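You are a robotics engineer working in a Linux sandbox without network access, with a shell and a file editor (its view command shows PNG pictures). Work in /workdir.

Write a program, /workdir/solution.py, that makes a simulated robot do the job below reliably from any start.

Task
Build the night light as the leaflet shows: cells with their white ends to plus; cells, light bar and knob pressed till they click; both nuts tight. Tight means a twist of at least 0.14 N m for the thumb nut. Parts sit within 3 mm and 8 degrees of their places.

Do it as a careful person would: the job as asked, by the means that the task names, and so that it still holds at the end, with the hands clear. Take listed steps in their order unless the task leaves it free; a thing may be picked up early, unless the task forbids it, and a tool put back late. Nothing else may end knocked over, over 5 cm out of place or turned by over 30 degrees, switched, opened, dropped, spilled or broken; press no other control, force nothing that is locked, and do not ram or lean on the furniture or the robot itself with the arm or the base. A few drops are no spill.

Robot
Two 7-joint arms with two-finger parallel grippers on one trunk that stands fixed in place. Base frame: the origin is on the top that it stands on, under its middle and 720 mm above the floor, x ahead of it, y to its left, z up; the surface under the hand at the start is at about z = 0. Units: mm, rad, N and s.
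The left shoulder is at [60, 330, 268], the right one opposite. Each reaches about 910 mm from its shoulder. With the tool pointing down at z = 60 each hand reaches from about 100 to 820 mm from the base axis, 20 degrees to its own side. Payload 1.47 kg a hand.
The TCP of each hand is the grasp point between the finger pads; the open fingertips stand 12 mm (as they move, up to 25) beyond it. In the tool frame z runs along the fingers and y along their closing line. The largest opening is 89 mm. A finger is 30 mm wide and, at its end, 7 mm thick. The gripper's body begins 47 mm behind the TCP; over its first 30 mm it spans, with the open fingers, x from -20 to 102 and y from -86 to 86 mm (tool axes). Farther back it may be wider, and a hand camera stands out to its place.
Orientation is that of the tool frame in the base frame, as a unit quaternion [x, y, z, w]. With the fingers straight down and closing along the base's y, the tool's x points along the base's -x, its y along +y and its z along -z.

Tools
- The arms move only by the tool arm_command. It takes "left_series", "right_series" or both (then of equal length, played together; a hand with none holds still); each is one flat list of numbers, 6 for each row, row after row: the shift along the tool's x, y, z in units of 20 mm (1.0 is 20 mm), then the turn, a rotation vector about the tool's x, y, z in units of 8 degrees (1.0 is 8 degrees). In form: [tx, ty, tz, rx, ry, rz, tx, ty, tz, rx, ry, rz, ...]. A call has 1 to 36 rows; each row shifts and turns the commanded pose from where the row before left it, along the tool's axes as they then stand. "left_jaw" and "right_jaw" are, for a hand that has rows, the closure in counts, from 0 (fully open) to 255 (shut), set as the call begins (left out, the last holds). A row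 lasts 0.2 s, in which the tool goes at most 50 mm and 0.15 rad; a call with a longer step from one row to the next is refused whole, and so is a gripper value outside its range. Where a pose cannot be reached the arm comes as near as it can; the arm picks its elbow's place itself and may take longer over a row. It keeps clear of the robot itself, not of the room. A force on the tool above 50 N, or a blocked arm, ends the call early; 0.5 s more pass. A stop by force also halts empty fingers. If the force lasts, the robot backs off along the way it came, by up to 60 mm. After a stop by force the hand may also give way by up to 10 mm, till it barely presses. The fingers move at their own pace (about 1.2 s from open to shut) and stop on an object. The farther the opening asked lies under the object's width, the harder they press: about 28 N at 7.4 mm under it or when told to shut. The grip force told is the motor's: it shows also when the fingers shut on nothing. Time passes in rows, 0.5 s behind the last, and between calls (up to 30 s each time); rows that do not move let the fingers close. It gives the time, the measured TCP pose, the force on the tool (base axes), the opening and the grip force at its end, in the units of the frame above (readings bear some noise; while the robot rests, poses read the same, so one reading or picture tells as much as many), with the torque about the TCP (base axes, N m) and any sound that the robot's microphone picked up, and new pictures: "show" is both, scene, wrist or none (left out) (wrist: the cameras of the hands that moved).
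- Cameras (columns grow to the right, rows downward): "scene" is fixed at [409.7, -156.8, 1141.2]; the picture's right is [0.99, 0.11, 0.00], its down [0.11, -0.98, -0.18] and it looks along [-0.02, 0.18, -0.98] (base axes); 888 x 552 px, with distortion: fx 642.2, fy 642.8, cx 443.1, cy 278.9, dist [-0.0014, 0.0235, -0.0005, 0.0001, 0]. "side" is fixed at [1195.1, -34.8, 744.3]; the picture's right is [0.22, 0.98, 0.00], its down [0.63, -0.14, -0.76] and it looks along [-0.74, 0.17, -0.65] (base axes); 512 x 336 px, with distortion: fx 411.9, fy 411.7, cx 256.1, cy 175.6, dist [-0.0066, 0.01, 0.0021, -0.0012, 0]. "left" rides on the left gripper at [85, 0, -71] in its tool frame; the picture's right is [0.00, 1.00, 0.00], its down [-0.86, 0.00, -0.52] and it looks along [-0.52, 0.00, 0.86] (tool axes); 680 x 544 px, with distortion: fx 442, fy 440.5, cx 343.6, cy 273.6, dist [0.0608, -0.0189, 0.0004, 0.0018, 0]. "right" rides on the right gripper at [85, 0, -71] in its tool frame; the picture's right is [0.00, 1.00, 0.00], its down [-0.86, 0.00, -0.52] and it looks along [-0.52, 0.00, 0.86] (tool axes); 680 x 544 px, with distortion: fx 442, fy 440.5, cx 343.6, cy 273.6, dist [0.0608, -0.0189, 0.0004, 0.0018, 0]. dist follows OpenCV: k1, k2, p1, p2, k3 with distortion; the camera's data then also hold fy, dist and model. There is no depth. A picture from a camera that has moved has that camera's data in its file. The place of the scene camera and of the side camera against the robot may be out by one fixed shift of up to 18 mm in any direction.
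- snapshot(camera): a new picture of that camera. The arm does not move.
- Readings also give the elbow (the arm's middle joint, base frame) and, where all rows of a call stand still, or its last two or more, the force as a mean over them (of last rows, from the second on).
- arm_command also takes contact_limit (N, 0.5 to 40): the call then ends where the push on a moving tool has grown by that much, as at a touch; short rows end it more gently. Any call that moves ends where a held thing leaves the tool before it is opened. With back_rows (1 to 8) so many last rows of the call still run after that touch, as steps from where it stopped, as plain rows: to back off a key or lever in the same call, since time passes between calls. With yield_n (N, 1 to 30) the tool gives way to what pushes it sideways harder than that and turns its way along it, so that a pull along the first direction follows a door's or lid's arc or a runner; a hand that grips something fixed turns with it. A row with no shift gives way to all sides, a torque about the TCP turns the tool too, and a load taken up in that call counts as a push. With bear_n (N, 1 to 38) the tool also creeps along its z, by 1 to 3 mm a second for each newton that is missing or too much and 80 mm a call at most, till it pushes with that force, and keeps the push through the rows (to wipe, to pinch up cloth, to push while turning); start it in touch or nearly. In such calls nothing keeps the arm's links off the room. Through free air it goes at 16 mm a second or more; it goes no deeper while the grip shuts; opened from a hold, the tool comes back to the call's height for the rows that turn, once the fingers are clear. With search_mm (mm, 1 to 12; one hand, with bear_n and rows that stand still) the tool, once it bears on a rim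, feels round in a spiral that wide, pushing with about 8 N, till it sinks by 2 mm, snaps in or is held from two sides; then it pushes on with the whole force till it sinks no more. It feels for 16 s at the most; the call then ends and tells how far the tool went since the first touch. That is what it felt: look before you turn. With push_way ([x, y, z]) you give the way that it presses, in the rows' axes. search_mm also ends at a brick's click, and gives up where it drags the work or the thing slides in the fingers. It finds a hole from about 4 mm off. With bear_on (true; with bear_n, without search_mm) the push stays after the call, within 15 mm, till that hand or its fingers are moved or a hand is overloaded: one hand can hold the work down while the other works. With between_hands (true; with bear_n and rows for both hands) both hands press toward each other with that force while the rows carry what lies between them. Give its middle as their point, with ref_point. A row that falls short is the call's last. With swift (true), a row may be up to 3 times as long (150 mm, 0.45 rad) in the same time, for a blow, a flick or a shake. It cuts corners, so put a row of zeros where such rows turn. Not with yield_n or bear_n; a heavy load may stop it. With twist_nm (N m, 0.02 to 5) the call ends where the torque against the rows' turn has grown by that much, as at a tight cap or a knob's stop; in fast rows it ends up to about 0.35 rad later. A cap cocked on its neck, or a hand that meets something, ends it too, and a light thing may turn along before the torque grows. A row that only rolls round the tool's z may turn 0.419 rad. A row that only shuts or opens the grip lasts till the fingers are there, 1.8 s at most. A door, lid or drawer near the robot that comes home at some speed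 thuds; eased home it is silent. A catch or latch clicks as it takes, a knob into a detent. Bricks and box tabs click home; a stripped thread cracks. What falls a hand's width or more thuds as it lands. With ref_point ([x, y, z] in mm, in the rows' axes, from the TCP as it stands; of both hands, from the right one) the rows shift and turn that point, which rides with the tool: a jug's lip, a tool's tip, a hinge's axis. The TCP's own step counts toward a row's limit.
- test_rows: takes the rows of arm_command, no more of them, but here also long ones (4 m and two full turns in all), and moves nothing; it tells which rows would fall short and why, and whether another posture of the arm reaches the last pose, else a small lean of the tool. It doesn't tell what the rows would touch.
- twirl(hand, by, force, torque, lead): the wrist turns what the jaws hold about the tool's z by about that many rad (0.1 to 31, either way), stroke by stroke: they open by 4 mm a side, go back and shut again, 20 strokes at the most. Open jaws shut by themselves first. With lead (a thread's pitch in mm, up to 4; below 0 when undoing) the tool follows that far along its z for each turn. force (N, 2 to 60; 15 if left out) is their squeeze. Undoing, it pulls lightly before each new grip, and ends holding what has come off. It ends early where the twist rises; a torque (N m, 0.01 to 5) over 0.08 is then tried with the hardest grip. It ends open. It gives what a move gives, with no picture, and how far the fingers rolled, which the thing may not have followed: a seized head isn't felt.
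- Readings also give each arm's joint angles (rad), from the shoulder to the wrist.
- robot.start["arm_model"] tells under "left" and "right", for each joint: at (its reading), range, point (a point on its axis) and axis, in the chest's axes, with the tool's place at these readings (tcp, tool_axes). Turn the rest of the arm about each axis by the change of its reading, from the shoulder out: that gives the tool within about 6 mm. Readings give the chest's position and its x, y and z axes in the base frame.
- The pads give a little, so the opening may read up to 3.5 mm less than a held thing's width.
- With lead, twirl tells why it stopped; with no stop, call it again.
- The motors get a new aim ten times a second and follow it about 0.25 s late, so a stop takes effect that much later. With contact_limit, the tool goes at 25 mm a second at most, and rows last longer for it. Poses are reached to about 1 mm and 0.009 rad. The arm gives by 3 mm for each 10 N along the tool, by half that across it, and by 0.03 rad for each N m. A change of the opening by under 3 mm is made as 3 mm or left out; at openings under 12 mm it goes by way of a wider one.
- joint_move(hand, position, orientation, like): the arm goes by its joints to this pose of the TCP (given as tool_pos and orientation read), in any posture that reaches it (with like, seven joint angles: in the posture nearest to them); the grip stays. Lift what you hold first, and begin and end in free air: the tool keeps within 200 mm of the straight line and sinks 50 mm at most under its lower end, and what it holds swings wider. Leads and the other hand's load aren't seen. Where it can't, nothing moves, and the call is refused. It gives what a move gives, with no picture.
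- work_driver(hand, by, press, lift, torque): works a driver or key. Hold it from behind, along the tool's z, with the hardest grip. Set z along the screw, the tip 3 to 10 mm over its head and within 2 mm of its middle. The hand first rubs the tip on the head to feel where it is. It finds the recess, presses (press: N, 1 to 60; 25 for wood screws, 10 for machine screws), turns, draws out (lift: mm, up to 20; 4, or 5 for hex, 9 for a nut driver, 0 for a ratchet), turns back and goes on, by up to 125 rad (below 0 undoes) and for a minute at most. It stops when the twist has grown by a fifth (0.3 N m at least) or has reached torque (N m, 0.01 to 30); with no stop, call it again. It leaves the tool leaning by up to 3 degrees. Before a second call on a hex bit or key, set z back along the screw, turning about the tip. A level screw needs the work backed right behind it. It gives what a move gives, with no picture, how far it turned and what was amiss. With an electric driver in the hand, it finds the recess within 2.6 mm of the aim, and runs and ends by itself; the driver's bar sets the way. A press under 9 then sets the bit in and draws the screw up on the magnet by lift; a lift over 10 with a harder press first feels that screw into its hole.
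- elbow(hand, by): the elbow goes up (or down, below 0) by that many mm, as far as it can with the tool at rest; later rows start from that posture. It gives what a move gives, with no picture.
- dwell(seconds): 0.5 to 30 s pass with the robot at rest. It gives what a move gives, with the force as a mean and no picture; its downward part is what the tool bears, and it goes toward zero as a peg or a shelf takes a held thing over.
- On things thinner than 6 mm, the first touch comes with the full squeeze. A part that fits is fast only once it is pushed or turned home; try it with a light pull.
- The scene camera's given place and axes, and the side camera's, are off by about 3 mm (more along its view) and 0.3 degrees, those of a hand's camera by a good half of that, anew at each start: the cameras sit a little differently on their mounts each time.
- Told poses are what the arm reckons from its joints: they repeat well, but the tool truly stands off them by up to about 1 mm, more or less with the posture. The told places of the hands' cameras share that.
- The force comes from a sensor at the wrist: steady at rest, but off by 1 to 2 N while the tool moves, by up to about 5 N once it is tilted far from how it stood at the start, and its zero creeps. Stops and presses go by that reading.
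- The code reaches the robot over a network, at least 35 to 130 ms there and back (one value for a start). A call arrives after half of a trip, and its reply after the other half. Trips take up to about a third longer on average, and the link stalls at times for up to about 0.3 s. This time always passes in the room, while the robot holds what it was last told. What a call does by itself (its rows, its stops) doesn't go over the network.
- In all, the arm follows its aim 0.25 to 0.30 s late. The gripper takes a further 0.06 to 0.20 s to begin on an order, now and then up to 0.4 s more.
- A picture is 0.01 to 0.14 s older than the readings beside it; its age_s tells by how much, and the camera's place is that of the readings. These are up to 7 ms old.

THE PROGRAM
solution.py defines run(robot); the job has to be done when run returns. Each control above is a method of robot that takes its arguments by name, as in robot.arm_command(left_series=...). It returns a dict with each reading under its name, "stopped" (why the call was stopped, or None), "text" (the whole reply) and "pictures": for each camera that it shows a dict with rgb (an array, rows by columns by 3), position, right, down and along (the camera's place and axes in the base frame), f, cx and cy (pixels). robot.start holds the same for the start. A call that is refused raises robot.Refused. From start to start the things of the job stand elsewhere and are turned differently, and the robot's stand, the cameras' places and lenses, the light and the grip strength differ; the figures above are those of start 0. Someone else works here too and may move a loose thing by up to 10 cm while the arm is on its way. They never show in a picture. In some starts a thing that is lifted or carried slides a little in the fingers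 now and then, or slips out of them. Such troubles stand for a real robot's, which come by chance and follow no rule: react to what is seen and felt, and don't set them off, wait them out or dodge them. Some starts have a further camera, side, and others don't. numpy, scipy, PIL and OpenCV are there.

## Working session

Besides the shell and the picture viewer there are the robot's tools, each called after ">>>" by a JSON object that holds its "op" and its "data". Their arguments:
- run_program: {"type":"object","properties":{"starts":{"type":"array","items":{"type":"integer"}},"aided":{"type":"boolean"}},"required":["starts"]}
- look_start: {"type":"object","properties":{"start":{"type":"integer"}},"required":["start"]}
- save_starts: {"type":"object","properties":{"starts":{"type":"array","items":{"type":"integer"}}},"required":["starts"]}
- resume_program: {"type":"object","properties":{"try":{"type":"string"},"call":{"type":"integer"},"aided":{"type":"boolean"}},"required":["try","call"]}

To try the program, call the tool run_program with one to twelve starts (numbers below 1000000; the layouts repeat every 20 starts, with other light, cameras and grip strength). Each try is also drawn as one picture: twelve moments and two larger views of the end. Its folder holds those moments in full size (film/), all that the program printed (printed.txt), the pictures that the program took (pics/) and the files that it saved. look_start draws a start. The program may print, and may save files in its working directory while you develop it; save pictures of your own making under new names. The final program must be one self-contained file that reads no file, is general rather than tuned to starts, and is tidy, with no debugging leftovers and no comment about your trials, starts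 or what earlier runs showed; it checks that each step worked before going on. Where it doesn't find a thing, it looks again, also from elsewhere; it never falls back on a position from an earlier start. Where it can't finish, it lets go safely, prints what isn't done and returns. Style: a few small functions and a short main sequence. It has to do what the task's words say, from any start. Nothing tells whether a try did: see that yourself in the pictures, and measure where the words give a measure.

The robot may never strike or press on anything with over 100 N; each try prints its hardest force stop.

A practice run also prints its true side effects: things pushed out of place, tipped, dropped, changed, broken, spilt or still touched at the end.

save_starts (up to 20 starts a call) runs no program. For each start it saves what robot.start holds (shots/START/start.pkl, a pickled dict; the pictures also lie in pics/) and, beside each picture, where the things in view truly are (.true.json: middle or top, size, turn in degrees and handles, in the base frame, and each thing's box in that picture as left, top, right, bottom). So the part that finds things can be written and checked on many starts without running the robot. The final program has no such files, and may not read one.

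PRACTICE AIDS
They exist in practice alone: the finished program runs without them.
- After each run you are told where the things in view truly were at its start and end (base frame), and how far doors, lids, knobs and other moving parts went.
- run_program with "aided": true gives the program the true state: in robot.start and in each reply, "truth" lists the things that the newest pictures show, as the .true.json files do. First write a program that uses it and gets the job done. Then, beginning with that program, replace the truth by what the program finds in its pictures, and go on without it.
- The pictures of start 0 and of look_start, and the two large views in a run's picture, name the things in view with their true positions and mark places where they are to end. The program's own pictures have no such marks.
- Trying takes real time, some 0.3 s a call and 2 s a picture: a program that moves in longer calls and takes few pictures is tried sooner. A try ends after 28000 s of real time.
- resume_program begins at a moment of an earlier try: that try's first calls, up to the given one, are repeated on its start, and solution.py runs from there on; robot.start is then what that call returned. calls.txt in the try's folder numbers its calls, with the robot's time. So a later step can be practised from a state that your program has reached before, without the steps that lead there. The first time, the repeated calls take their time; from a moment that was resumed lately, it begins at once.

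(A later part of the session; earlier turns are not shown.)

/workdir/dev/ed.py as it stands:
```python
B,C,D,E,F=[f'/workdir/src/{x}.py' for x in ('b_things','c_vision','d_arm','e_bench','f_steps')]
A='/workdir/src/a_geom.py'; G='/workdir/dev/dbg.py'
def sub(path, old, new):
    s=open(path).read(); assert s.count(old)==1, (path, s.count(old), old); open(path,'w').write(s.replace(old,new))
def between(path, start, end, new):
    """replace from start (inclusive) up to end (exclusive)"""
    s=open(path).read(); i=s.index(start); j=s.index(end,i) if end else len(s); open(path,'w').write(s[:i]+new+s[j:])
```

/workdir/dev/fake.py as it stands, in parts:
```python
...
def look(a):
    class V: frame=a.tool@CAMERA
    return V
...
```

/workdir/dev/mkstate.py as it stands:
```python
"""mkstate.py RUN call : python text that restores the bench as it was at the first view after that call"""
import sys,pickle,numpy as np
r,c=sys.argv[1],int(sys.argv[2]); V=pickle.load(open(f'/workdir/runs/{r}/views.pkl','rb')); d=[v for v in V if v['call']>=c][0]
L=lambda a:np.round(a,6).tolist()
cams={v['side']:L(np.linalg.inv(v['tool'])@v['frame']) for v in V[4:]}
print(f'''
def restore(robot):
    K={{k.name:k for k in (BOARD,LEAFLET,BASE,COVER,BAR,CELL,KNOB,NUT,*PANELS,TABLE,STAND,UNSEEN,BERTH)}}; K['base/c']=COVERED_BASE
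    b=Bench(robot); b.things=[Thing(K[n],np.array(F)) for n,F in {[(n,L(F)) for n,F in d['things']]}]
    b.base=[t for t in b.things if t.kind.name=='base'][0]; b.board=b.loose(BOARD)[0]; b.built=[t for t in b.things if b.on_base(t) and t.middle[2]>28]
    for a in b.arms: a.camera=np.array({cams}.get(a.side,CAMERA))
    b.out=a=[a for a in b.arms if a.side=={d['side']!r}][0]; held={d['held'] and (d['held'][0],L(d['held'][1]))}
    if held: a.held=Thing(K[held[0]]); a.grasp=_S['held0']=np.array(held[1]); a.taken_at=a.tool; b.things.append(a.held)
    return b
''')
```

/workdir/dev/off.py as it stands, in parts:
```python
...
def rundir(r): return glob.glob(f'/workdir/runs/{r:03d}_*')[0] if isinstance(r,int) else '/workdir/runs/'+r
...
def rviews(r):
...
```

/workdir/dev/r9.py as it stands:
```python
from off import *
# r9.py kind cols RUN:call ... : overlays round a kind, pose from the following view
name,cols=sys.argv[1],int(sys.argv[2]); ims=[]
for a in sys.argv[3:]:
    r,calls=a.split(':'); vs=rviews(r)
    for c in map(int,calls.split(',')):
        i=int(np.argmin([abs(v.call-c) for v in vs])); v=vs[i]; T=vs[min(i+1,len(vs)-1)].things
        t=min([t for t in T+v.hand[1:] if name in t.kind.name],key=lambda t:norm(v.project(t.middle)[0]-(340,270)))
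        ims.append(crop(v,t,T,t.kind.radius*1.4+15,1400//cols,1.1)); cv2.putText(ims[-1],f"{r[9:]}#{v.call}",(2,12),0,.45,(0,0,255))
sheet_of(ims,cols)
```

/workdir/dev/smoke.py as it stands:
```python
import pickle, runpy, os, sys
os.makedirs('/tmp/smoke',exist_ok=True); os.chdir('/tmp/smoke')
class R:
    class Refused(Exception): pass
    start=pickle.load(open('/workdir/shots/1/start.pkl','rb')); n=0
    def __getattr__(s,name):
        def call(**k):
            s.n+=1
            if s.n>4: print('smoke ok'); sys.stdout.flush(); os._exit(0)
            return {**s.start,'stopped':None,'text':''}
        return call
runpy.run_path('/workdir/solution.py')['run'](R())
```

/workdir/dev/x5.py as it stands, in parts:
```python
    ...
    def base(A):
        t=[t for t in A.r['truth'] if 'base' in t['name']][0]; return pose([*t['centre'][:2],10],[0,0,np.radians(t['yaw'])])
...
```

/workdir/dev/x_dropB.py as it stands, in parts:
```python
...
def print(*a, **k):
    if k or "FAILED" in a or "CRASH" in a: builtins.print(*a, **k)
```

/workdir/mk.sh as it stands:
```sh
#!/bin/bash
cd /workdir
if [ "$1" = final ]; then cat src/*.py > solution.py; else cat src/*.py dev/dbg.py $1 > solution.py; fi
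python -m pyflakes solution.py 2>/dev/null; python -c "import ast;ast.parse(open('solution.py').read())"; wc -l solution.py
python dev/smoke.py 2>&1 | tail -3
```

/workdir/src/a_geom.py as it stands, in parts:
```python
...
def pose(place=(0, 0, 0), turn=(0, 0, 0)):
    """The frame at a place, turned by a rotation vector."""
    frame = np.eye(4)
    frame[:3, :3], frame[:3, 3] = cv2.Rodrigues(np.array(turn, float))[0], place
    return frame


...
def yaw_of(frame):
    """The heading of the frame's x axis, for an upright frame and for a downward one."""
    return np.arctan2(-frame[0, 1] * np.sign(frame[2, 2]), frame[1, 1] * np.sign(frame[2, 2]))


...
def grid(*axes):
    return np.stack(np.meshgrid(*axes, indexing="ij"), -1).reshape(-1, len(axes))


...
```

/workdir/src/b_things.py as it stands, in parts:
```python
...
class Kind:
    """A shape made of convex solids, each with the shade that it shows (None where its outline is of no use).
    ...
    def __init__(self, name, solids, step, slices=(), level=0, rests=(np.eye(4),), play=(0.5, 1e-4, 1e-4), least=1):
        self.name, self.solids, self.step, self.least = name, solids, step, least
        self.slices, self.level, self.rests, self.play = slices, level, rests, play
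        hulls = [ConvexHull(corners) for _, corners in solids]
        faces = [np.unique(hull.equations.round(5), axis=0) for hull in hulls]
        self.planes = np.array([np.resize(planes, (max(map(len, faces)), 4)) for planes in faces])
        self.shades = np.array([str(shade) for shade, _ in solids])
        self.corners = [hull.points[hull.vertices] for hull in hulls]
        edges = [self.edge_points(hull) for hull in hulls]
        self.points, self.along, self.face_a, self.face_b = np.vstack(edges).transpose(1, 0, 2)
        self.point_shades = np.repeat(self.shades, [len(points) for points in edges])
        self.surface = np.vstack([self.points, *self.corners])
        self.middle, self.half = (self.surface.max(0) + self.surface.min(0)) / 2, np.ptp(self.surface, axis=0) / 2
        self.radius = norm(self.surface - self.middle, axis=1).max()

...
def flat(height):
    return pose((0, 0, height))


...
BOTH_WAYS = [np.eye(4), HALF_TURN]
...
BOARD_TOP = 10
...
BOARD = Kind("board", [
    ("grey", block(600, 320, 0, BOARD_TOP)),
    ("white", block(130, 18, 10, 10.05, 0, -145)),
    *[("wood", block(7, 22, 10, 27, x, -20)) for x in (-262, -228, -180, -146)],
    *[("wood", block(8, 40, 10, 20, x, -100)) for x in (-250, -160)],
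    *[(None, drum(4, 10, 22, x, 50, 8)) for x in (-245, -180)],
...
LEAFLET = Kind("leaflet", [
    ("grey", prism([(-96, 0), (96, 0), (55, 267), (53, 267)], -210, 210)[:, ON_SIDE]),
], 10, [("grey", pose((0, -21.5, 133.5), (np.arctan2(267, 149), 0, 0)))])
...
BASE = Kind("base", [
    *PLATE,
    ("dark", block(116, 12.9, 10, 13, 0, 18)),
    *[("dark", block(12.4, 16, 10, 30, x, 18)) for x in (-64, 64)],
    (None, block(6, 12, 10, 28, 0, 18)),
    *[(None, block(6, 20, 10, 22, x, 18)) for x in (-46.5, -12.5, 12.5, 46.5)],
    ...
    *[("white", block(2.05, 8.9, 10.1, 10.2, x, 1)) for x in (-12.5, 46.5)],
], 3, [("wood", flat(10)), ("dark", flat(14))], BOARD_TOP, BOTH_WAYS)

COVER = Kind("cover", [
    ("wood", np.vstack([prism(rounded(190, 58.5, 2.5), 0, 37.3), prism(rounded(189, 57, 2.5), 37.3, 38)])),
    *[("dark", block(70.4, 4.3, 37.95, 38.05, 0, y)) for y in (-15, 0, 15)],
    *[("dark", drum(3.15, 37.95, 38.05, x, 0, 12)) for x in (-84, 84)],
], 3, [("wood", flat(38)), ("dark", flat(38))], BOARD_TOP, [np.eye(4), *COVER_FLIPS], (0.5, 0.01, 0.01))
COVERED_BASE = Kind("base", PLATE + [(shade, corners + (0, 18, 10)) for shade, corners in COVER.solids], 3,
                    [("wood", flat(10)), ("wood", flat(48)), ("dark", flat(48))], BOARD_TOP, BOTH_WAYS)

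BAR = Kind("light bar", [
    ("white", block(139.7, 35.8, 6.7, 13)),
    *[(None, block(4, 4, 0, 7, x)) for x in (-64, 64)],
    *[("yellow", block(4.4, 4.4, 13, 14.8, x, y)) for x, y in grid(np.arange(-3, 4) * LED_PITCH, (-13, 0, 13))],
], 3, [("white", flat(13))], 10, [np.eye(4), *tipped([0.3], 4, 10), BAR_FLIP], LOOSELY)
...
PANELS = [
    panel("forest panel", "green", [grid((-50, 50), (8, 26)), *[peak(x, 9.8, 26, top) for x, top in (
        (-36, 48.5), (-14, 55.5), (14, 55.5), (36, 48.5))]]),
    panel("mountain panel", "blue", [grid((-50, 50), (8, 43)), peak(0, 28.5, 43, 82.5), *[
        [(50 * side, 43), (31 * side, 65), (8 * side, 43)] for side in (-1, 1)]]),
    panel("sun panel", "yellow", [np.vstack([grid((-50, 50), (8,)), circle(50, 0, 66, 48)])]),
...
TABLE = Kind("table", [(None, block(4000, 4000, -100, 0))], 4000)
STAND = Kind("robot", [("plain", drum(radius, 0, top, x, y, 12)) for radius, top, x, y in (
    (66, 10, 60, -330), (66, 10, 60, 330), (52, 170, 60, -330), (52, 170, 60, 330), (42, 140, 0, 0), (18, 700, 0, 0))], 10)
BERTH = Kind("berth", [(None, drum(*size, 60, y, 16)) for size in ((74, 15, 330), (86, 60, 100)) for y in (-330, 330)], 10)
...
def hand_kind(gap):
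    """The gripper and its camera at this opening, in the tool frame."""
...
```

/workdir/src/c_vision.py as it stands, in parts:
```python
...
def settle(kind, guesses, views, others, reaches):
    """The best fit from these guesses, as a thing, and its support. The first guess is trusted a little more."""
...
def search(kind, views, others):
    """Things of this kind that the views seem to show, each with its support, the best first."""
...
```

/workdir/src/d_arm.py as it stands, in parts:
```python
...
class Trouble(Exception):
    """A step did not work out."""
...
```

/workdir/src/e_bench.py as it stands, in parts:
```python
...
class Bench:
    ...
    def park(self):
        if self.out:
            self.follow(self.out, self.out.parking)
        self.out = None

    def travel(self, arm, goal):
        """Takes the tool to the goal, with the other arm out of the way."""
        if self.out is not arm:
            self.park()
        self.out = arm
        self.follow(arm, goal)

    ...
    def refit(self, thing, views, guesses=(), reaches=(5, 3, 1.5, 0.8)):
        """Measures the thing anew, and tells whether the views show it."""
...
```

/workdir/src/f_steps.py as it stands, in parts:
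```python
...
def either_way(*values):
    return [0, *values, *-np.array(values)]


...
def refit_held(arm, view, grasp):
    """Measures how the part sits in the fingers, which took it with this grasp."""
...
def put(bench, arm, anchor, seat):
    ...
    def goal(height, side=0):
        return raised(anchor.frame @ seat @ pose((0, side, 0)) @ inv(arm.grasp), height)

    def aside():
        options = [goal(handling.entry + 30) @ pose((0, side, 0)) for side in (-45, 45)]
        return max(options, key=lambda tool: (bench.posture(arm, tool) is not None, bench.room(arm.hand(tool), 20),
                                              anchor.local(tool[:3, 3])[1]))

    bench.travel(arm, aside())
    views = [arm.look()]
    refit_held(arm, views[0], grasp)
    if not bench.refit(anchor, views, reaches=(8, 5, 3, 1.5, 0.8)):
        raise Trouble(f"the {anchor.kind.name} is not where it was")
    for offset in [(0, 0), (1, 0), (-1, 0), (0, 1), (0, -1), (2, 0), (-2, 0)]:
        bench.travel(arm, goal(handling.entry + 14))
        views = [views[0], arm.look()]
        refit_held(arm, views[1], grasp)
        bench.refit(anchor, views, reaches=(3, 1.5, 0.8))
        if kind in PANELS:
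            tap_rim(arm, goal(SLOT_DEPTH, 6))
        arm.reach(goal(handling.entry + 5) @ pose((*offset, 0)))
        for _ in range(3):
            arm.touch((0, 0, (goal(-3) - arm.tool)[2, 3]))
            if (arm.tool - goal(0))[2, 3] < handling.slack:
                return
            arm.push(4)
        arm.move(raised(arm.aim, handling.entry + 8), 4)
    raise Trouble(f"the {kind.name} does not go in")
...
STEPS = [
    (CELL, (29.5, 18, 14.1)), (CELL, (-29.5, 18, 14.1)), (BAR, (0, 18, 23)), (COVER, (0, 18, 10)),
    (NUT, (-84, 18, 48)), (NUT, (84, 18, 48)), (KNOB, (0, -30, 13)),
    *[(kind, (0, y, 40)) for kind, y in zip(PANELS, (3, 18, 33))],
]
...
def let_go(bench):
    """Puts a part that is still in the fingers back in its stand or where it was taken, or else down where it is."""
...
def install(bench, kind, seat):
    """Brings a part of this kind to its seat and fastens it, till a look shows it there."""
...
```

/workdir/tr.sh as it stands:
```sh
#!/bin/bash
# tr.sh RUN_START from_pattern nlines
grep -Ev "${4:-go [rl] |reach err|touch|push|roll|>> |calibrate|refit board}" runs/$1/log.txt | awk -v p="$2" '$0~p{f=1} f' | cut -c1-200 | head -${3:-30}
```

View /workdir/v/a.png

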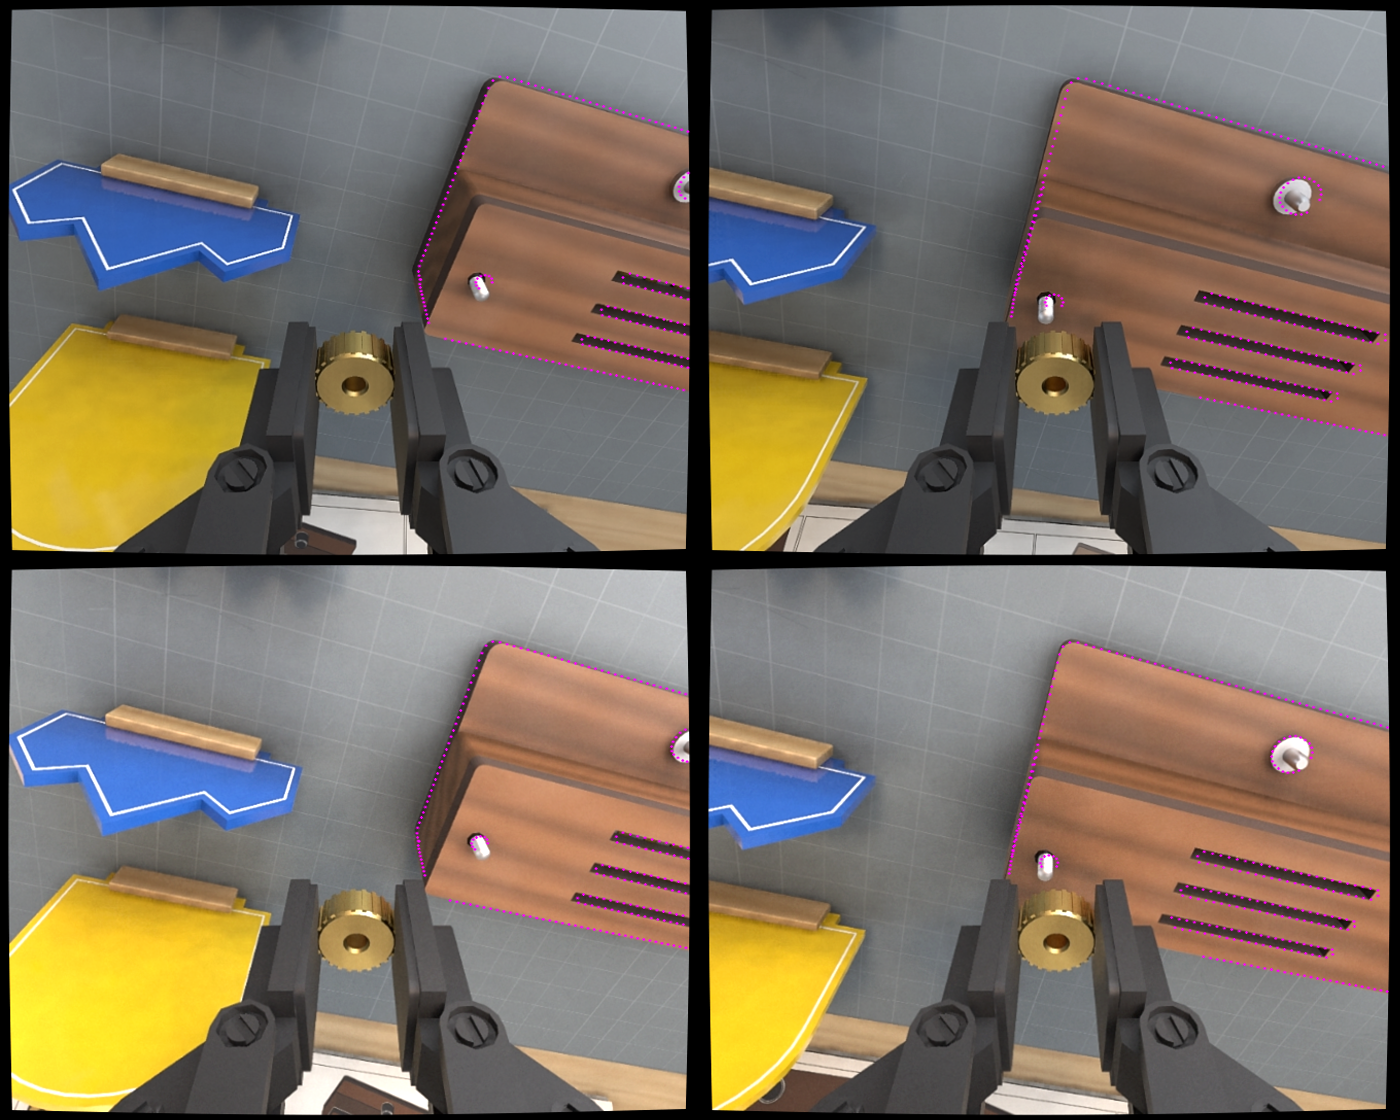

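```bash
cd /workdir/dev; cat > n13.py <<'EOF'
from off import *
from multiprocessing import Pool
LE=(1,2,3,5)
K={(k is COVERED_BASE,n):Kind("base",k.solids,3,k.slices,k.level,k.rests,least=n) for k in (BASE,COVERED_BASE) for n in LE}
def job(r):
    out=[]
    try: vs=rviews(r)
    except Exception as e: return out
    L=open(rundir(r)+'/log.txt').readlines()
    for n,l in enumerate(L):
        if 'refit base n1' not in l: continue
        c=int(l.split()[0][1:]); i=[n for n,v in enumerate(vs) if v.call==c]
        if not i or i[0]+1>=len(vs) or not vs[i[0]+1].d['held'] or not vs[i[0]].d['held']: continue
        i=i[0]; V=vs[i:i+2]; tr=[t for v in V for t in v.d['truth'] or [] if 'light base' in t['name']]
        T=V[0].things; base=[t for t in T if t.kind.name=='base'][0]; O=[t for t in T if t is not base]
        cov=any(n=='base/c' for n,_ in V[0].d['things'])
        if not tr: continue
        G=pose((*base.frame[:2,3],10),(0,0,yaw_of(base.frame))); row=[]
        for le in LE:
            k=K[cov,le]; f,s1=settle(k,[G],V[:1],O,(8,5,3,1.5,.8)); F=pose((*f.frame[:2,3],10),(0,0,yaw_of(f.frame))); f,s2=settle(k,[F],V,O,(3,1.5,.8))
            row.append((*(f.frame[:3,:3].T@(f.middle-tr[0]['centre'])),s1,s2))
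        out.append((r,c,V[0].d['held'][0],cov,np.array(row)))
    return out
R=[d.split('/')[-1] for d in sorted(glob.glob('/workdir/runs/0[12]*')) if d.split('/')[-1][:3] in('020','029')]
with Pool(2) as p: A=[o for x in p.imap(job,R) for o in x]
pickle.dump(A,open('/tmp/n13.pkl','wb'))
for name in dict.fromkeys(a[2] for a in A):
    M=np.array([a[4] for a in A if a[2]==name and a[4][0,3]>.3]); print(name,len(M))
    for j,le in enumerate(LE): print('  ',le,'mean',M[:,j,:3].mean(0).round(2),'sd',M[:,j,:3].std(0).round(2),'max',abs(M[:,j,:2]).max(0).round(1),'support n1 min/mean',M[:,j,3].min().round(2),M[:,j,3].mean().round(2),'n2',M[:,j,4].min().round(2))
EOF
OMP_NUM_THREADS=1 timeout 575 python n13.py
```

```text
cell 45
   1 mean [ 0.07 -0.1  -0.46] sd [0.87 0.57 0.37] max [2.1 1.2] support n1 min/mean 0.54 0.68 n2 0.63
   2 mean [ 0.07 -0.1  -0.48] sd [0.87 0.57 0.37] max [2.1 1.2] support n1 min/mean 0.52 0.67 n2 0.6
   3 mean [ 0.06 -0.11 -0.5 ] sd [0.86 0.57 0.37] max [2.1 1.2] support n1 min/mean 0.52 0.66 n2 0.58
   5 mean [ 0.06 -0.12 -0.55] sd [0.58 0.57 0.38] max [1.3 1.2] support n1 min/mean 0.53 0.66 n2 0.55
light bar 23
   1 mean [-0.08  0.2  -0.23] sd [0.45 0.56 0.21] max [1.3 1.5] support n1 min/mean 0.62 0.7 n2 0.66
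   2 mean [-0.08  0.18 -0.26] sd [0.44 0.56 0.22] max [1.3 1.5] support n1 min/mean 0.6 0.69 n2 0.62
   3 mean [-0.08  0.17 -0.28] sd [0.44 0.55 0.23] max [1.2 1.5] support n1 min/mean 0.6 0.68 n2 0.6
   5 mean [-0.02  0.15 -0.34] sd [0.38 0.54 0.25] max [0.9 1.5] support n1 min/mean 0.62 0.7 n2 0.6
cover 22
   1 mean [0.13 0.21 0.  ] sd [0.45 0.69 0.  ] max [1.  1.6] support n1 min/mean 0.83 0.84 n2 0.83
   2 mean [ 0.16  0.21 -0.  ] sd [0.41 0.69 0.  ] max [0.9 1.6] support n1 min/mean 0.77 0.78 n2 0.77
   3 mean [ 0.15  0.21 -0.  ] sd [0.42 0.69 0.  ] max [0.9 1.6] support n1 min/mean 0.74 0.76 n2 0.74
   5 mean [ 0.15  0.21 -0.  ] sd [0.42 0.69 0.01] max [0.9 1.6] support n1 min/mean 0.69 0.72 n2 0.69
thumb nut 43
   1 mean [-0.1   0.16 -0.33] sd [1.05 0.67 0.3 ] max [2.7 1.9] support n1 min/mean 0.51 0.76 n2 0.6
   2 mean [ 0.2   0.19 -0.38] sd [0.86 0.66 0.3 ] max [2.1 1.9] support n1 min/mean 0.52 0.74 n2 0.58
   3 mean [ 0.31  0.2  -0.4 ] sd [0.76 0.65 0.3 ] max [1.8 1.9] support n1 min/mean 0.52 0.72 n2 0.56
   5 mean [ 0.38  0.21 -0.44] sd [0.65 0.63 0.32] max [1.8 1.9] support n1 min/mean 0.54 0.71 n2 0.57
knob 21
   1 mean [ 0.21  0.24 -0.59] sd [0.53 0.53 0.33] max [1.  1.2] support n1 min/mean 0.59 0.67 n2 0.58
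   2 mean [ 0.21  0.24 -0.61] sd [0.53 0.54 0.34] max [1.  1.2] support n1 min/mean 0.59 0.66 n2 0.58
   3 mean [ 0.2   0.25 -0.62] sd [0.53 0.55 0.33] max [1.  1.2] support n1 min/mean 0.59 0.66 n2 0.59
   5 mean [ 0.2   0.27 -0.66] sd [0.54 0.56 0.34] max [1.1 1.3] support n1 min/mean 0.57 0.66 n2 0.59
forest panel 21
   1 mean [ 0.16  0.15 -0.45] sd [0.57 0.65 0.28] max [1.1 1.5] support n1 min/mean 0.78 0.9 n2 0.8
   2 mean [ 0.19  0.15 -0.45] sd [0.57 0.65 0.28] max [1.1 1.5] support n1 min/mean 0.78 0.9 n2 0.81
   3 mean [ 0.19  0.15 -0.45] sd [0.57 0.65 0.28] max [1.1 1.5] support n1 min/mean 0.78 0.9 n2 0.81
   5 mean [ 0.2   0.15 -0.46] sd [0.57 0.65 0.28] max [1.1 1.5] support n1 min/mean 0.78 0.9 n2 0.82
mountain panel 19
   1 mean [-0.02  0.13 -0.46] sd [0.72 0.73 0.27] max [1.6 1.9] support n1 min/mean 0.55 0.7 n2 0.62
   2 mean [ 0.06  0.13 -0.46] sd [0.67 0.73 0.27] max [1.5 1.9] support n1 min/mean 0.56 0.71 n2 0.63
   3 mean [ 0.09  0.13 -0.46] sd [0.68 0.73 0.26] max [1.5 1.9] support n1 min/mean 0.57 0.72 n2 0.63
   5 mean [ 0.12  0.13 -0.46] sd [0.68 0.73 0.26] max [1.5 1.9] support n1 min/mean 0.59 0.73 n2 0.65
sun panel 19
   1 mean [-0.06  0.13 -0.34] sd [0.75 0.81 0.2 ] max [2.  1.7] support n1 min/mean 0.49 0.65 n2 0.58
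   2 mean [-0.01  0.13 -0.35] sd [0.75 0.81 0.2 ] max [2.1 1.7] support n1 min/mean 0.51 0.65 n2 0.59
   3 mean [ 0.03  0.13 -0.35] sd [0.74 0.81 0.19] max [2.1 1.7] support n1 min/mean 0.52 0.66 n2 0.6
   5 mean [ 0.06  0.14 -0.35] sd [0.73 0.81 0.19] max [2.1 1.8] support n1 min/mean 0.54 0.68 n2 0.62
```

```bash
cd /workdir; PYTHONPATH=dev python - <<'EOF'
from ed import *
sub(B,'''], 3, [("wood", flat(10)), ("dark", flat(14))], BOARD_TOP, BOTH_WAYS)''','''], 3, [("wood", flat(10)), ("dark", flat(14))], BOARD_TOP, BOTH_WAYS, least=5)''')
sub(B,'''("dark", flat(48))], BOARD_TOP, BOTH_WAYS)''','''("dark", flat(48))], BOARD_TOP, BOTH_WAYS, least=5)''')
sub(B,'''        self.surface = np.vstack([self.points, *self.corners])
''','''        self.surface = np.vstack([self.points, *self.corners])
''')
between(F,'''    bench.travel(arm, aside())
''','''        if kind in PANELS:
            tap_rim''','''    for offset in sorted(grid(*[either_way(1, 2)] * 2), key=norm)[:13]:
        views = []
        for spot, reaches in ((aside, (8, 5, 3, 1.5, 0.8)), (lambda: goal(handling.entry + 14), (3, 1.5, 0.8))):
            bench.travel(arm, spot())
            views.append(arm.look())
            refit_held(arm, views[-1], grasp)
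            if not bench.refit(anchor, views, reaches=reaches) and spot is aside:
                raise Trouble(f"the {anchor.kind.name} is not where it was")
''')
EOF
sed -n '/^def put/,/does not go in/p' src/f_steps.py; cd dev; python -c "
from off import *
print({k.name:len(k.surface) for k in (BASE,COVER,BAR,BOARD,hand_kind(20),*PANELS)},len(COVERED_BASE.surface)); print(sorted(grid(*[either_way(1, 2)] * 2), key=norm)[:13])
for r in ('029_start169','029_start173','029_start174','020_start155'):
    vs=rviews(r); T=vs[4].things; O=[t for t in T if t.kind in (TABLE,STAND,BERTH,BOARD,LEAFLET)]; t=time.time(); print([round(s,2) for f,s in search(BASE,vs[:4],O)],time.time()-t)
"; grep "search base" ../runs/029_start{169,173,174}/log.txt ../runs/020_start155/log.txt | cut -c1-90;  grep -A12 "cover is not where" ../runs/029_start166/log.txt | grep cover | cut -c1-150; python r9.py cover 2 029_start166:307,322
```

```text
def put(bench, arm, anchor, seat):
    """Lowers the held part into its seat, which is given in the anchor's frame, and leaves it gripped."""
    kind, handling, grasp = arm.held.kind, HANDLING[arm.held.kind], arm.grasp

    def goal(height, side=0):
        return raised(anchor.frame @ seat @ pose((0, side, 0)) @ inv(arm.grasp), height)

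    def aside():
        options = [goal(handling.entry + 30) @ pose((0, side, 0)) for side in (-45, 45)]
        return max(options, key=lambda tool: (bench.posture(arm, tool) is not None, bench.room(arm.hand(tool), 20),
                                              anchor.local(tool[:3, 3])[1]))

    for offset in sorted(grid(*[either_way(1, 2)] * 2), key=norm)[:13]:
        views = []
        for spot, reaches in ((aside, (8, 5, 3, 1.5, 0.8)), (lambda: goal(handling.entry + 14), (3, 1.5, 0.8))):
            bench.travel(arm, spot())
            views.append(arm.look())
            refit_held(arm, views[-1], grasp)
            if not bench.refit(anchor, views, reaches=reaches) and spot is aside:
                raise Trouble(f"the {anchor.kind.name} is not where it was")
        if kind in PANELS:
            tap_rim(arm, goal(SLOT_DEPTH, 6))
        arm.reach(goal(handling.entry + 5) @ pose((*offset, 0)))
        for _ in range(3):
            arm.touch((0, 0, (goal(-3) - arm.tool)[2, 3]))
            if (arm.tool - goal(0))[2, 3] < handling.slack:
                return
            arm.push(4)
        arm.move(raised(arm.aim, handling.entry + 8), 4)
    raise Trouble(f"the {kind.name} does not go in")
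{'base': 2468, 'cover': 1100, 'light bar': 720, 'board': 1160, 'hand': 2596, 'forest panel': 584, 'mountain panel': 632, 'sun panel': 628} 2932
[array([0, 0]), array([0, 1]), array([ 0, -1]), array([1, 0]), array([-1,  0]), array([1, 1]), array([ 1, -1]), array([-1,  1]), array([-1, -1]), array([0, 2]), array([ 0, -2]), array([2, 0]), array([-2,  0])]
[np.float64(0.68), np.float64(0.24), np.float64(0.22), np.float64(0.22), np.float64(0.21), np.float64(0.11)] 2.8057291507720947
[np.float64(0.53), np.float64(0.23), np.float64(0.22), np.float64(0.22), np.float64(0.2), np.float64(0.18)] 2.7569916248321533
[np.float64(0.6), np.float64(0.23), np.float64(0.19), np.float64(0.19), np.float64(0.17), np.float64(0.1)] 2.733102798461914
[np.float64(0.65), np.float64(0.25), np.float64(0.23), np.float64(0.23), np.float64(0.22), np.float64(0.2)] 2.5498366355895996
../runs/029_start169/log.txt:#14 27s search base 0.77 [520.1 1.8 38.2] yaw 90.1 lean 0.0 |
../runs/029_start173/log.txt:#15 28s search base 0.73 [437.6 -13.5 38.4] yaw 45.1 lean 0.0
../runs/029_start174/log.txt:#15 28s search base 0.76 [438.6 -13.0 38.3] yaw 44.9 lean 0.0
../runs/020_start155/log.txt:#16 29s search base 0.72 [439.4 -13.6 38.7] yaw 44.9 lean 0.0
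#307 552s !!! TROUBLE the cover is not where it was 
#316 569s   refit cover n2 0.26 [384.5 99.7 38.8] yaw -64.4 lean 90.7 | d [-7.5 71.7 9.8] yaw 90 tilt 0
#316 569s search cover 0.94 [391.9 27.6 28.5] yaw 90.0 lean 0.4 | d [-0.1 -0.4 -0.5] yaw 90 tilt 0Traceback (most recent call last):
  File "/workdir/dev/r9.py", line 8, in <module>
    t=min([t for t in T+v.hand[1:] if name in t.kind.name],key=lambda t:norm(v.project(t.middle)[0]-(340,270)))
ValueError: min() iterable argument is empty
```

View /workdir/v/a.png

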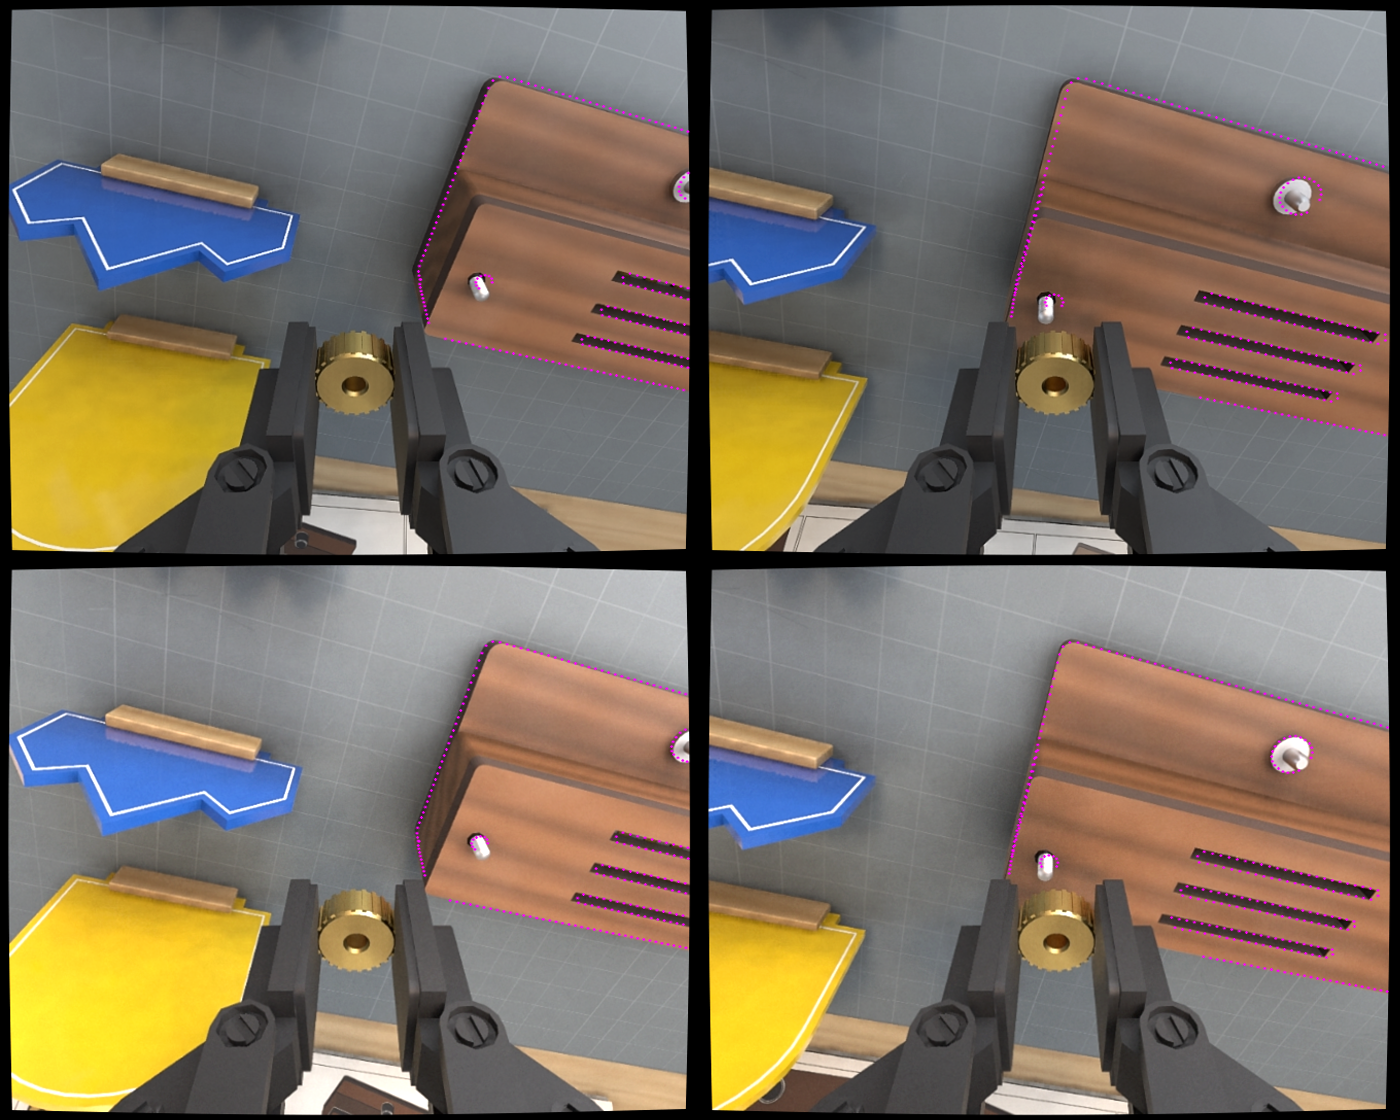

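```bash
cd /workdir; cat > res.sh <<'EOF'
#!/bin/bash
# res.sh RUN call from to : build a solution that restores the bench and does STEPS[from:to]
python dev/mkstate.py $1 $2 > dev/x_r2.py
cat >> dev/x_r2.py <<E2
def _run(robot):
    b=restore(robot)
    try:
        for kind,place in STEPS[$3:$4]: install(b,kind,pose(place))
    except Trouble as t: print('FAILED',t); let_go(b)
    b.park()
E2
./mk.sh dev/x_r2.py
EOF
chmod +x res.sh; ./res.sh 019_start122 135 2 3
```

```text
1578 solution.py
smoke ok
```

>>> {"op": "resume_program", "data": {"try": "019_start122", "call": 135, "aided": true}}

```text
start 122: the program ran to its end; ended at 502 s after 150 calls; force stops 0; side effects: nl knob on the floor; picture: runs/032_start122/film.png
truly, at the start (base frame, mm): slotted cover middle [359.0, 115.0, 29.0], turned -123.0 degrees; forest panel middle [626.0, 88.0, 38.0], turned 45.0 degrees; mountain panel middle [566.0, 148.0, 52.0], turned 45.0 degrees; sun panel middle [505.0, 210.0, 68.0], turned 45.0 degrees; battery cell middle [194.0, -252.0, 7.0], turned -152.0 degrees; battery cell middle [83.0, -167.0, 7.0], turned 137.0 degrees; light bar middle [329.0, -254.0, 20.0], turned -11.0 degrees; thumb nut middle [209.0, -131.0, 29.0], turned 45.0 degrees; thumb nut middle [255.0, -85.0, 29.0], turned 45.0 degrees; dimmer knob middle [425.0, -226.0, 12.0], turned -166.0 degrees; night light base middle [438.0, -14.0, 39.0], turned 45.0 degrees; night light kit board middle [417.0, 7.0, 14.0], turned 45.0 degrees; night light leaflet middle [257.0, 278.0, 133.0], turned 44.0 degrees
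truly, at the end (base frame, mm): slotted cover middle [359.0, 115.0, 29.0], turned -122.0 degrees; forest panel middle [626.0, 88.0, 38.0], turned 45.0 degrees; mountain panel middle [566.0, 148.0, 52.0], turned 45.0 degrees; sun panel middle [505.0, 210.0, 68.0], turned 45.0 degrees; battery cell middle [445.0, 19.0, 31.0], turned 45.0 degrees; battery cell middle [83.0, -167.0, 7.0], turned 137.0 degrees; light bar middle [424.0, -1.0, 40.0], turned 45.0 degrees; thumb nut middle [209.0, -131.0, 29.0], turned 45.0 degrees; thumb nut middle [255.0, -85.0, 29.0], turned 45.0 degrees; dimmer knob middle [665.0, -582.0, -712.0], turned 152.0 degrees; night light leaflet middle [257.0, 278.0, 133.0], turned 44.0 degrees
the light bar is not where it was
the light bar is not where it was
no grip was found for the light bar
```

```bash
cd /workdir; ./tr.sh 032_start122 "." 90 "reach err|push|roll|>> |calibrate|refit board|refit base|go l .260|go r .260" | sed -E 's/ +/ /g' | cut -c1-165
```

```text
#1 243s go r [412 -187 139] q [0.4 -0.2 0.0 2.5 0.0 0.8 0.4] links 45
#4 247s go r [382 -158 139] q [0.6 -0.2 -0.1 2.5 -0.0 0.8 -1.1] links 45
#5 248s refit knob n2 0.23 [424.9 -231.0 13.7] yaw 125.3 lean 46.8 | d [-240.1 351.0 725.7] yaw 152 tilt 0
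#5 248s refit light bar n2 0.05 [381.2 -187.0 19.0] yaw 7.6 lean 15.4 | d [-8.8 25.0 2.0] yaw 24 tilt 180
#5 248s search light bar 0.35 [399.5 -208.1 13.3] yaw 23.9 lean 11.4 | d [9.5 3.9 -3.7] yaw 24 tilt 180
#6 252s go r [400 -178 133] q [0.4 -0.2 0.0 2.5 0.0 0.8 -1.1] links 45
#8 256s go r [429 -208 133] q [0.2 -0.1 0.1 2.5 0.0 0.8 0.3] links 45
#9 256s refit knob n2 0.07 [423.8 -225.6 11.7] yaw 133.3 lean 32.4 | d [-241.2 356.4 723.7] yaw 152 tilt 0
#9 256s refit light bar n2 0.32 [399.4 -208.7 12.2] yaw 23.9 lean 11.3 | d [9.4 3.3 -4.8] yaw 24 tilt 180
#11 260s go r [250 -130 430] q [1.2 -0.7 0.1 2.1 -0.5 1.8 1.7] links 45
#13 263s go r [540 -150 380] q [0.6 -0.1 -0.0 1.9 -0.5 1.2 1.2] links 45
#17 269s go l [250 130 430] q [1.2 -0.7 0.1 2.1 -0.5 1.8 1.7] links 45
#19 273s go l [540 150 380] q [0.6 -0.1 -0.0 1.9 -0.5 1.2 1.2] links 45
#20 274s search light bar 0.90 [391.8 -213.4 17.2] yaw 23.8 lean 169.2 | d [1.8 -1.4 0.2] yaw 24 tilt 180 (3 cpu)
#21 281s go l [407 -187 137] q [1.0 0.6 0.0 1.5 0.0 1.1 2.0] links 45
#23 288s go l [366 -198 137] q [1.1 0.6 -0.0 1.5 0.0 1.0 -2.6] links 45
#24 289s refit knob n2 0.01 [423.9 -223.8 11.4] yaw 133.8 lean 34.1 | d [-241.1 358.2 723.4] yaw 152 tilt 0
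#24 289s refit light bar n2 0.86 [391.1 -211.8 19.1] yaw 23.9 lean 166.8 | d [1.1 0.2 2.1] yaw 24 tilt 180
#24 289s seat? light bar inf miss [-33.7 -210.3 -20.4]
#24 289s plan light bar direct inf 
#24 289s plan light bar passing 6.8 right gap 49 grip [55.0 0.0 -11.1] z [0.00 0.00 1.00] tool z [-0.09 0.21 -0.97]
#30 301s go r [447 -203 81] q [0.2 0.1 0.0 2.4 0.3 0.7 -0.5] links 45
#31 302s !!! TROUBLE the light bar is not where it was 
#33 304s go r [480 10 189] q [0.7 0.3 0.0 1.8 -0.0 1.1 0.2] links 45
#36 309s go r [413 28 189] q [0.7 0.1 0.1 2.0 -0.0 1.0 -1.3] links 45
#38 313s go r [391 -183 139] q [0.4 -0.2 0.0 2.6 -0.0 0.8 -1.1] links 45
#40 317s go r [421 -212 139] q [0.3 -0.2 0.0 2.5 0.0 0.8 0.3] links 45
#41 317s refit knob n2 0.06 [426.2 -226.3 11.4] yaw 133.6 lean 34.4 | d [-238.8 355.7 723.4] yaw 152 tilt 0
#41 317s refit light bar n2 0.81 [391.3 -213.4 16.6] yaw 23.9 lean 168.9 | d [1.3 -1.4 -0.4] yaw 24 tilt 180
#41 317s seat? light bar inf miss [-33.7 -211.3 -23.1]
#41 317s plan light bar direct inf 
#41 317s plan light bar passing 7.1 right gap 49 grip [-55.0 -0.0 -11.1] z [0.00 -0.00 1.00] tool z [-0.07 0.18 -0.98]
#43 322s go r [446 -202 79] q [0.3 0.1 -0.0 2.4 0.3 0.7 -0.4] links 45
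#46 326s touch False r [441.8 -194.2 34.8] gap 48.4 F [-0.2 0.0 0.0] Mz -0.01
#47 328s picked light bar last look 0.59 [390.5 -213.0 16.5] yaw 23.7 lean 168.9 in tool [-54.7 -0.0 18.8] gap 36.7 F [0.0 0.0 0.5]
#53 338s go r [480 0 170] q [0.2 0.4 0.0 2.2 1.8 1.5 0.5] links 45
#57 345s go l [481 86 225] q [0.5 0.3 -0.6 2.3 1.6 1.7 0.6] links 45
#58 346s !!! TROUBLE the light bar is not where it was 
#65 356s go r [442 -194 70] q [0.3 0.1 -0.0 2.4 0.3 0.7 -0.4] links 45
#67 360s touch True r [443.2 -194.1 34.5] gap 36.3 F [-0.1 -0.1 0.6] Mz 0.0
#69 363s released
#71 367s go r [462 27 189] q [0.7 0.3 -0.0 1.8 0.0 1.1 -0.3] links 45
#74 372s go r [480 -39 189] q [0.7 0.2 -0.1 1.9 0.0 1.0 1.1] links 45
#76 376s go r [407 -187 136] q [0.4 -0.2 -0.0 2.5 -0.0 0.8 -0.7] links 45
#78 380s go r [386 -209 139] q [0.5 -0.4 -0.0 2.8 -0.4 0.7 1.3] links 45
#79 381s refit knob n2 0.05 [426.0 -226.5 11.2] yaw 134.8 lean 35.2 | d [-239.0 355.5 723.2] yaw 152 tilt 0
#79 381s refit light bar n2 0.86 [391.9 -212.9 15.2] yaw 23.5 lean 179.4 | d [-0.1 -0.9 -1.8] yaw 24 tilt 180
#79 381s seat? light bar inf miss [-32.9 -210.6 -24.5]
#79 381s plan light bar direct inf 
#79 381s plan light bar passing inf 
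#79 381s plan light bar detour inf 
#79 381s plan light bar detour inf 
#79 381s plan knob detour inf 
#79 381s !!! TROUBLE no grip was found for the light bar 
#80 386s go r [462 -57 189] q [0.6 0.1 0.0 2.0 -0.0 1.0 1.6] links 45
#82 390s go r [511 27 249] q [0.6 0.4 0.0 1.5 -0.0 1.3 0.2] links 45
#85 394s go r [418 -198 135] q [0.4 -0.2 -0.1 2.5 -0.0 0.8 -0.2] links 45
#87 397s go r [377 -187 135] q [0.4 -0.3 -0.0 2.6 -0.0 0.8 -1.7] links 45
#88 398s refit knob n2 0.05 [426.4 -223.9 11.0] yaw 135.2 lean 35.4 | d [-238.6 358.1 723.0] yaw 152 tilt 0
#88 398s refit light bar n2 0.85 [392.5 -213.5 16.8] yaw 23.6 lean 168.7 | d [0.5 -1.5 -0.2] yaw 24 tilt 180
#88 398s seat? light bar inf miss [-32.1 -210.7 -23.5]
#88 398s plan light bar direct inf 
#88 398s plan light bar passing 5.5 right gap 49 grip [55.0 0.0 -11.1] z [0.00 0.00 1.00] tool z [-0.08 0.18 -0.98]
#90 403s go r [448 -203 79] q [0.3 0.1 -0.0 2.4 0.3 0.7 -0.4] links 45
#93 407s touch False r [444.4 -194.6 34.6] gap 48.8 F [-0.3 -0.1 -0.1] Mz -0.01
#94 409s picked light bar last look 0.53 [392.4 -213.3 16.6] yaw 23.2 lean 168.7 in tool [-55.2 0.0 18.3] gap 36.3 F [-0.3 -0.3 1.3]
#99 418s go r [540 -60 220] q [0.0 0.4 0.0 2.1 1.6 1.5 -0.9] links 45
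#103 424s go l [485 26 221] q [0.4 0.3 -0.3 2.3 1.7 1.6 2.2] links 42
#106 428s touch False l [485.0 -18.8 220.6] gap 51.9 F [0.0 0.5 0.0] Mz 0.03
#107 430s picked light bar last look 0.48 [485.0 -41.6 220.5] yaw 95.5 lean 90.0 in tool [0.1 0.0 23.1] gap 36.3 F [0.2 0.3 -0.1]
#109 433s released
#112 438s handed over
#116 446s go l [393 29 101] q [0.7 0.1 0.0 2.3 -0.0 0.7 -1.6] links 45
#117 447s held 0.58 in tool [0.2 -0.2 22.6] turn [4.4 -0.3 -0.1] [392.9 28.6 78.5] yaw 45.3 lean 4.6 | d [-0.1 0.6 -0.5] yaw 45 tilt 11
#118 448s go l [426 -2 84] q [0.7 0.3 0.1 2.0 -0.0 0.8 -1.6] links 45
#119 449s held 0.59 in tool [0.1 -0.2 22.8] turn [4.1 -0.3 -0.1] [425.2 -1.2 62.0] yaw 45.7 lean 0.1 | d [0.2 0.8 -1.0] yaw 45 tilt 7
#123 454s touch True l [425.8 -1.6 68.6] gap 36.3 F [-0.8 1.7 3.2] Mz 0.0
#125 457s touch True l [425.5 -1.3 65.7] gap 36.3 F [-1.0 1.5 4.0] Mz 0.0
#127 460s released
#128 463s go l [418 3 166] q [0.8 -0.0 -0.0 2.4 -0.1 0.5 0.3] links 45
#131 468s go l [391 -57 223] q [0.8 0.1 0.1 1.9 -0.0 1.1 -1.2] links 45
#132 469s refit light bar n2 0.91 [424.9 -1.2 41.2] yaw 45.5 lean 1.0 | d [0.9 -0.2 0.2] yaw 45 tilt 0
#132 469s seat? light bar 1.3 miss [-0.4 0.0 1.3]
#134 474s go l [425 -1 108] q [0.8 0.2 -0.0 2.1 0.0 0.8 -0.0] links 45
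#136 478s touch True l [424.8 -1.6 72.5] gap 0.0 F [0.4 0.0 0.1] Mz 0.0
#144 490s go l [455 -1 161] q [0.7 0.2 0.0 2.0 -0.0 1.0 0.7] links 45
#147 496s go l [425 -31 161] q [0.8 0.2 0.0 2.0 -0.0 1.0 -0.8] links 45
#148 497s refit light bar n2 0.92 [425.1 -1.4 40.3] yaw 45.5 lean 0.5 | d [1.1 -0.4 0.3] yaw 45 tilt 0
#148 497s seat? light bar 0.9 miss [0.1 -0.2 0.9]
#148 497s === DONE light bar (27 cpu)
```

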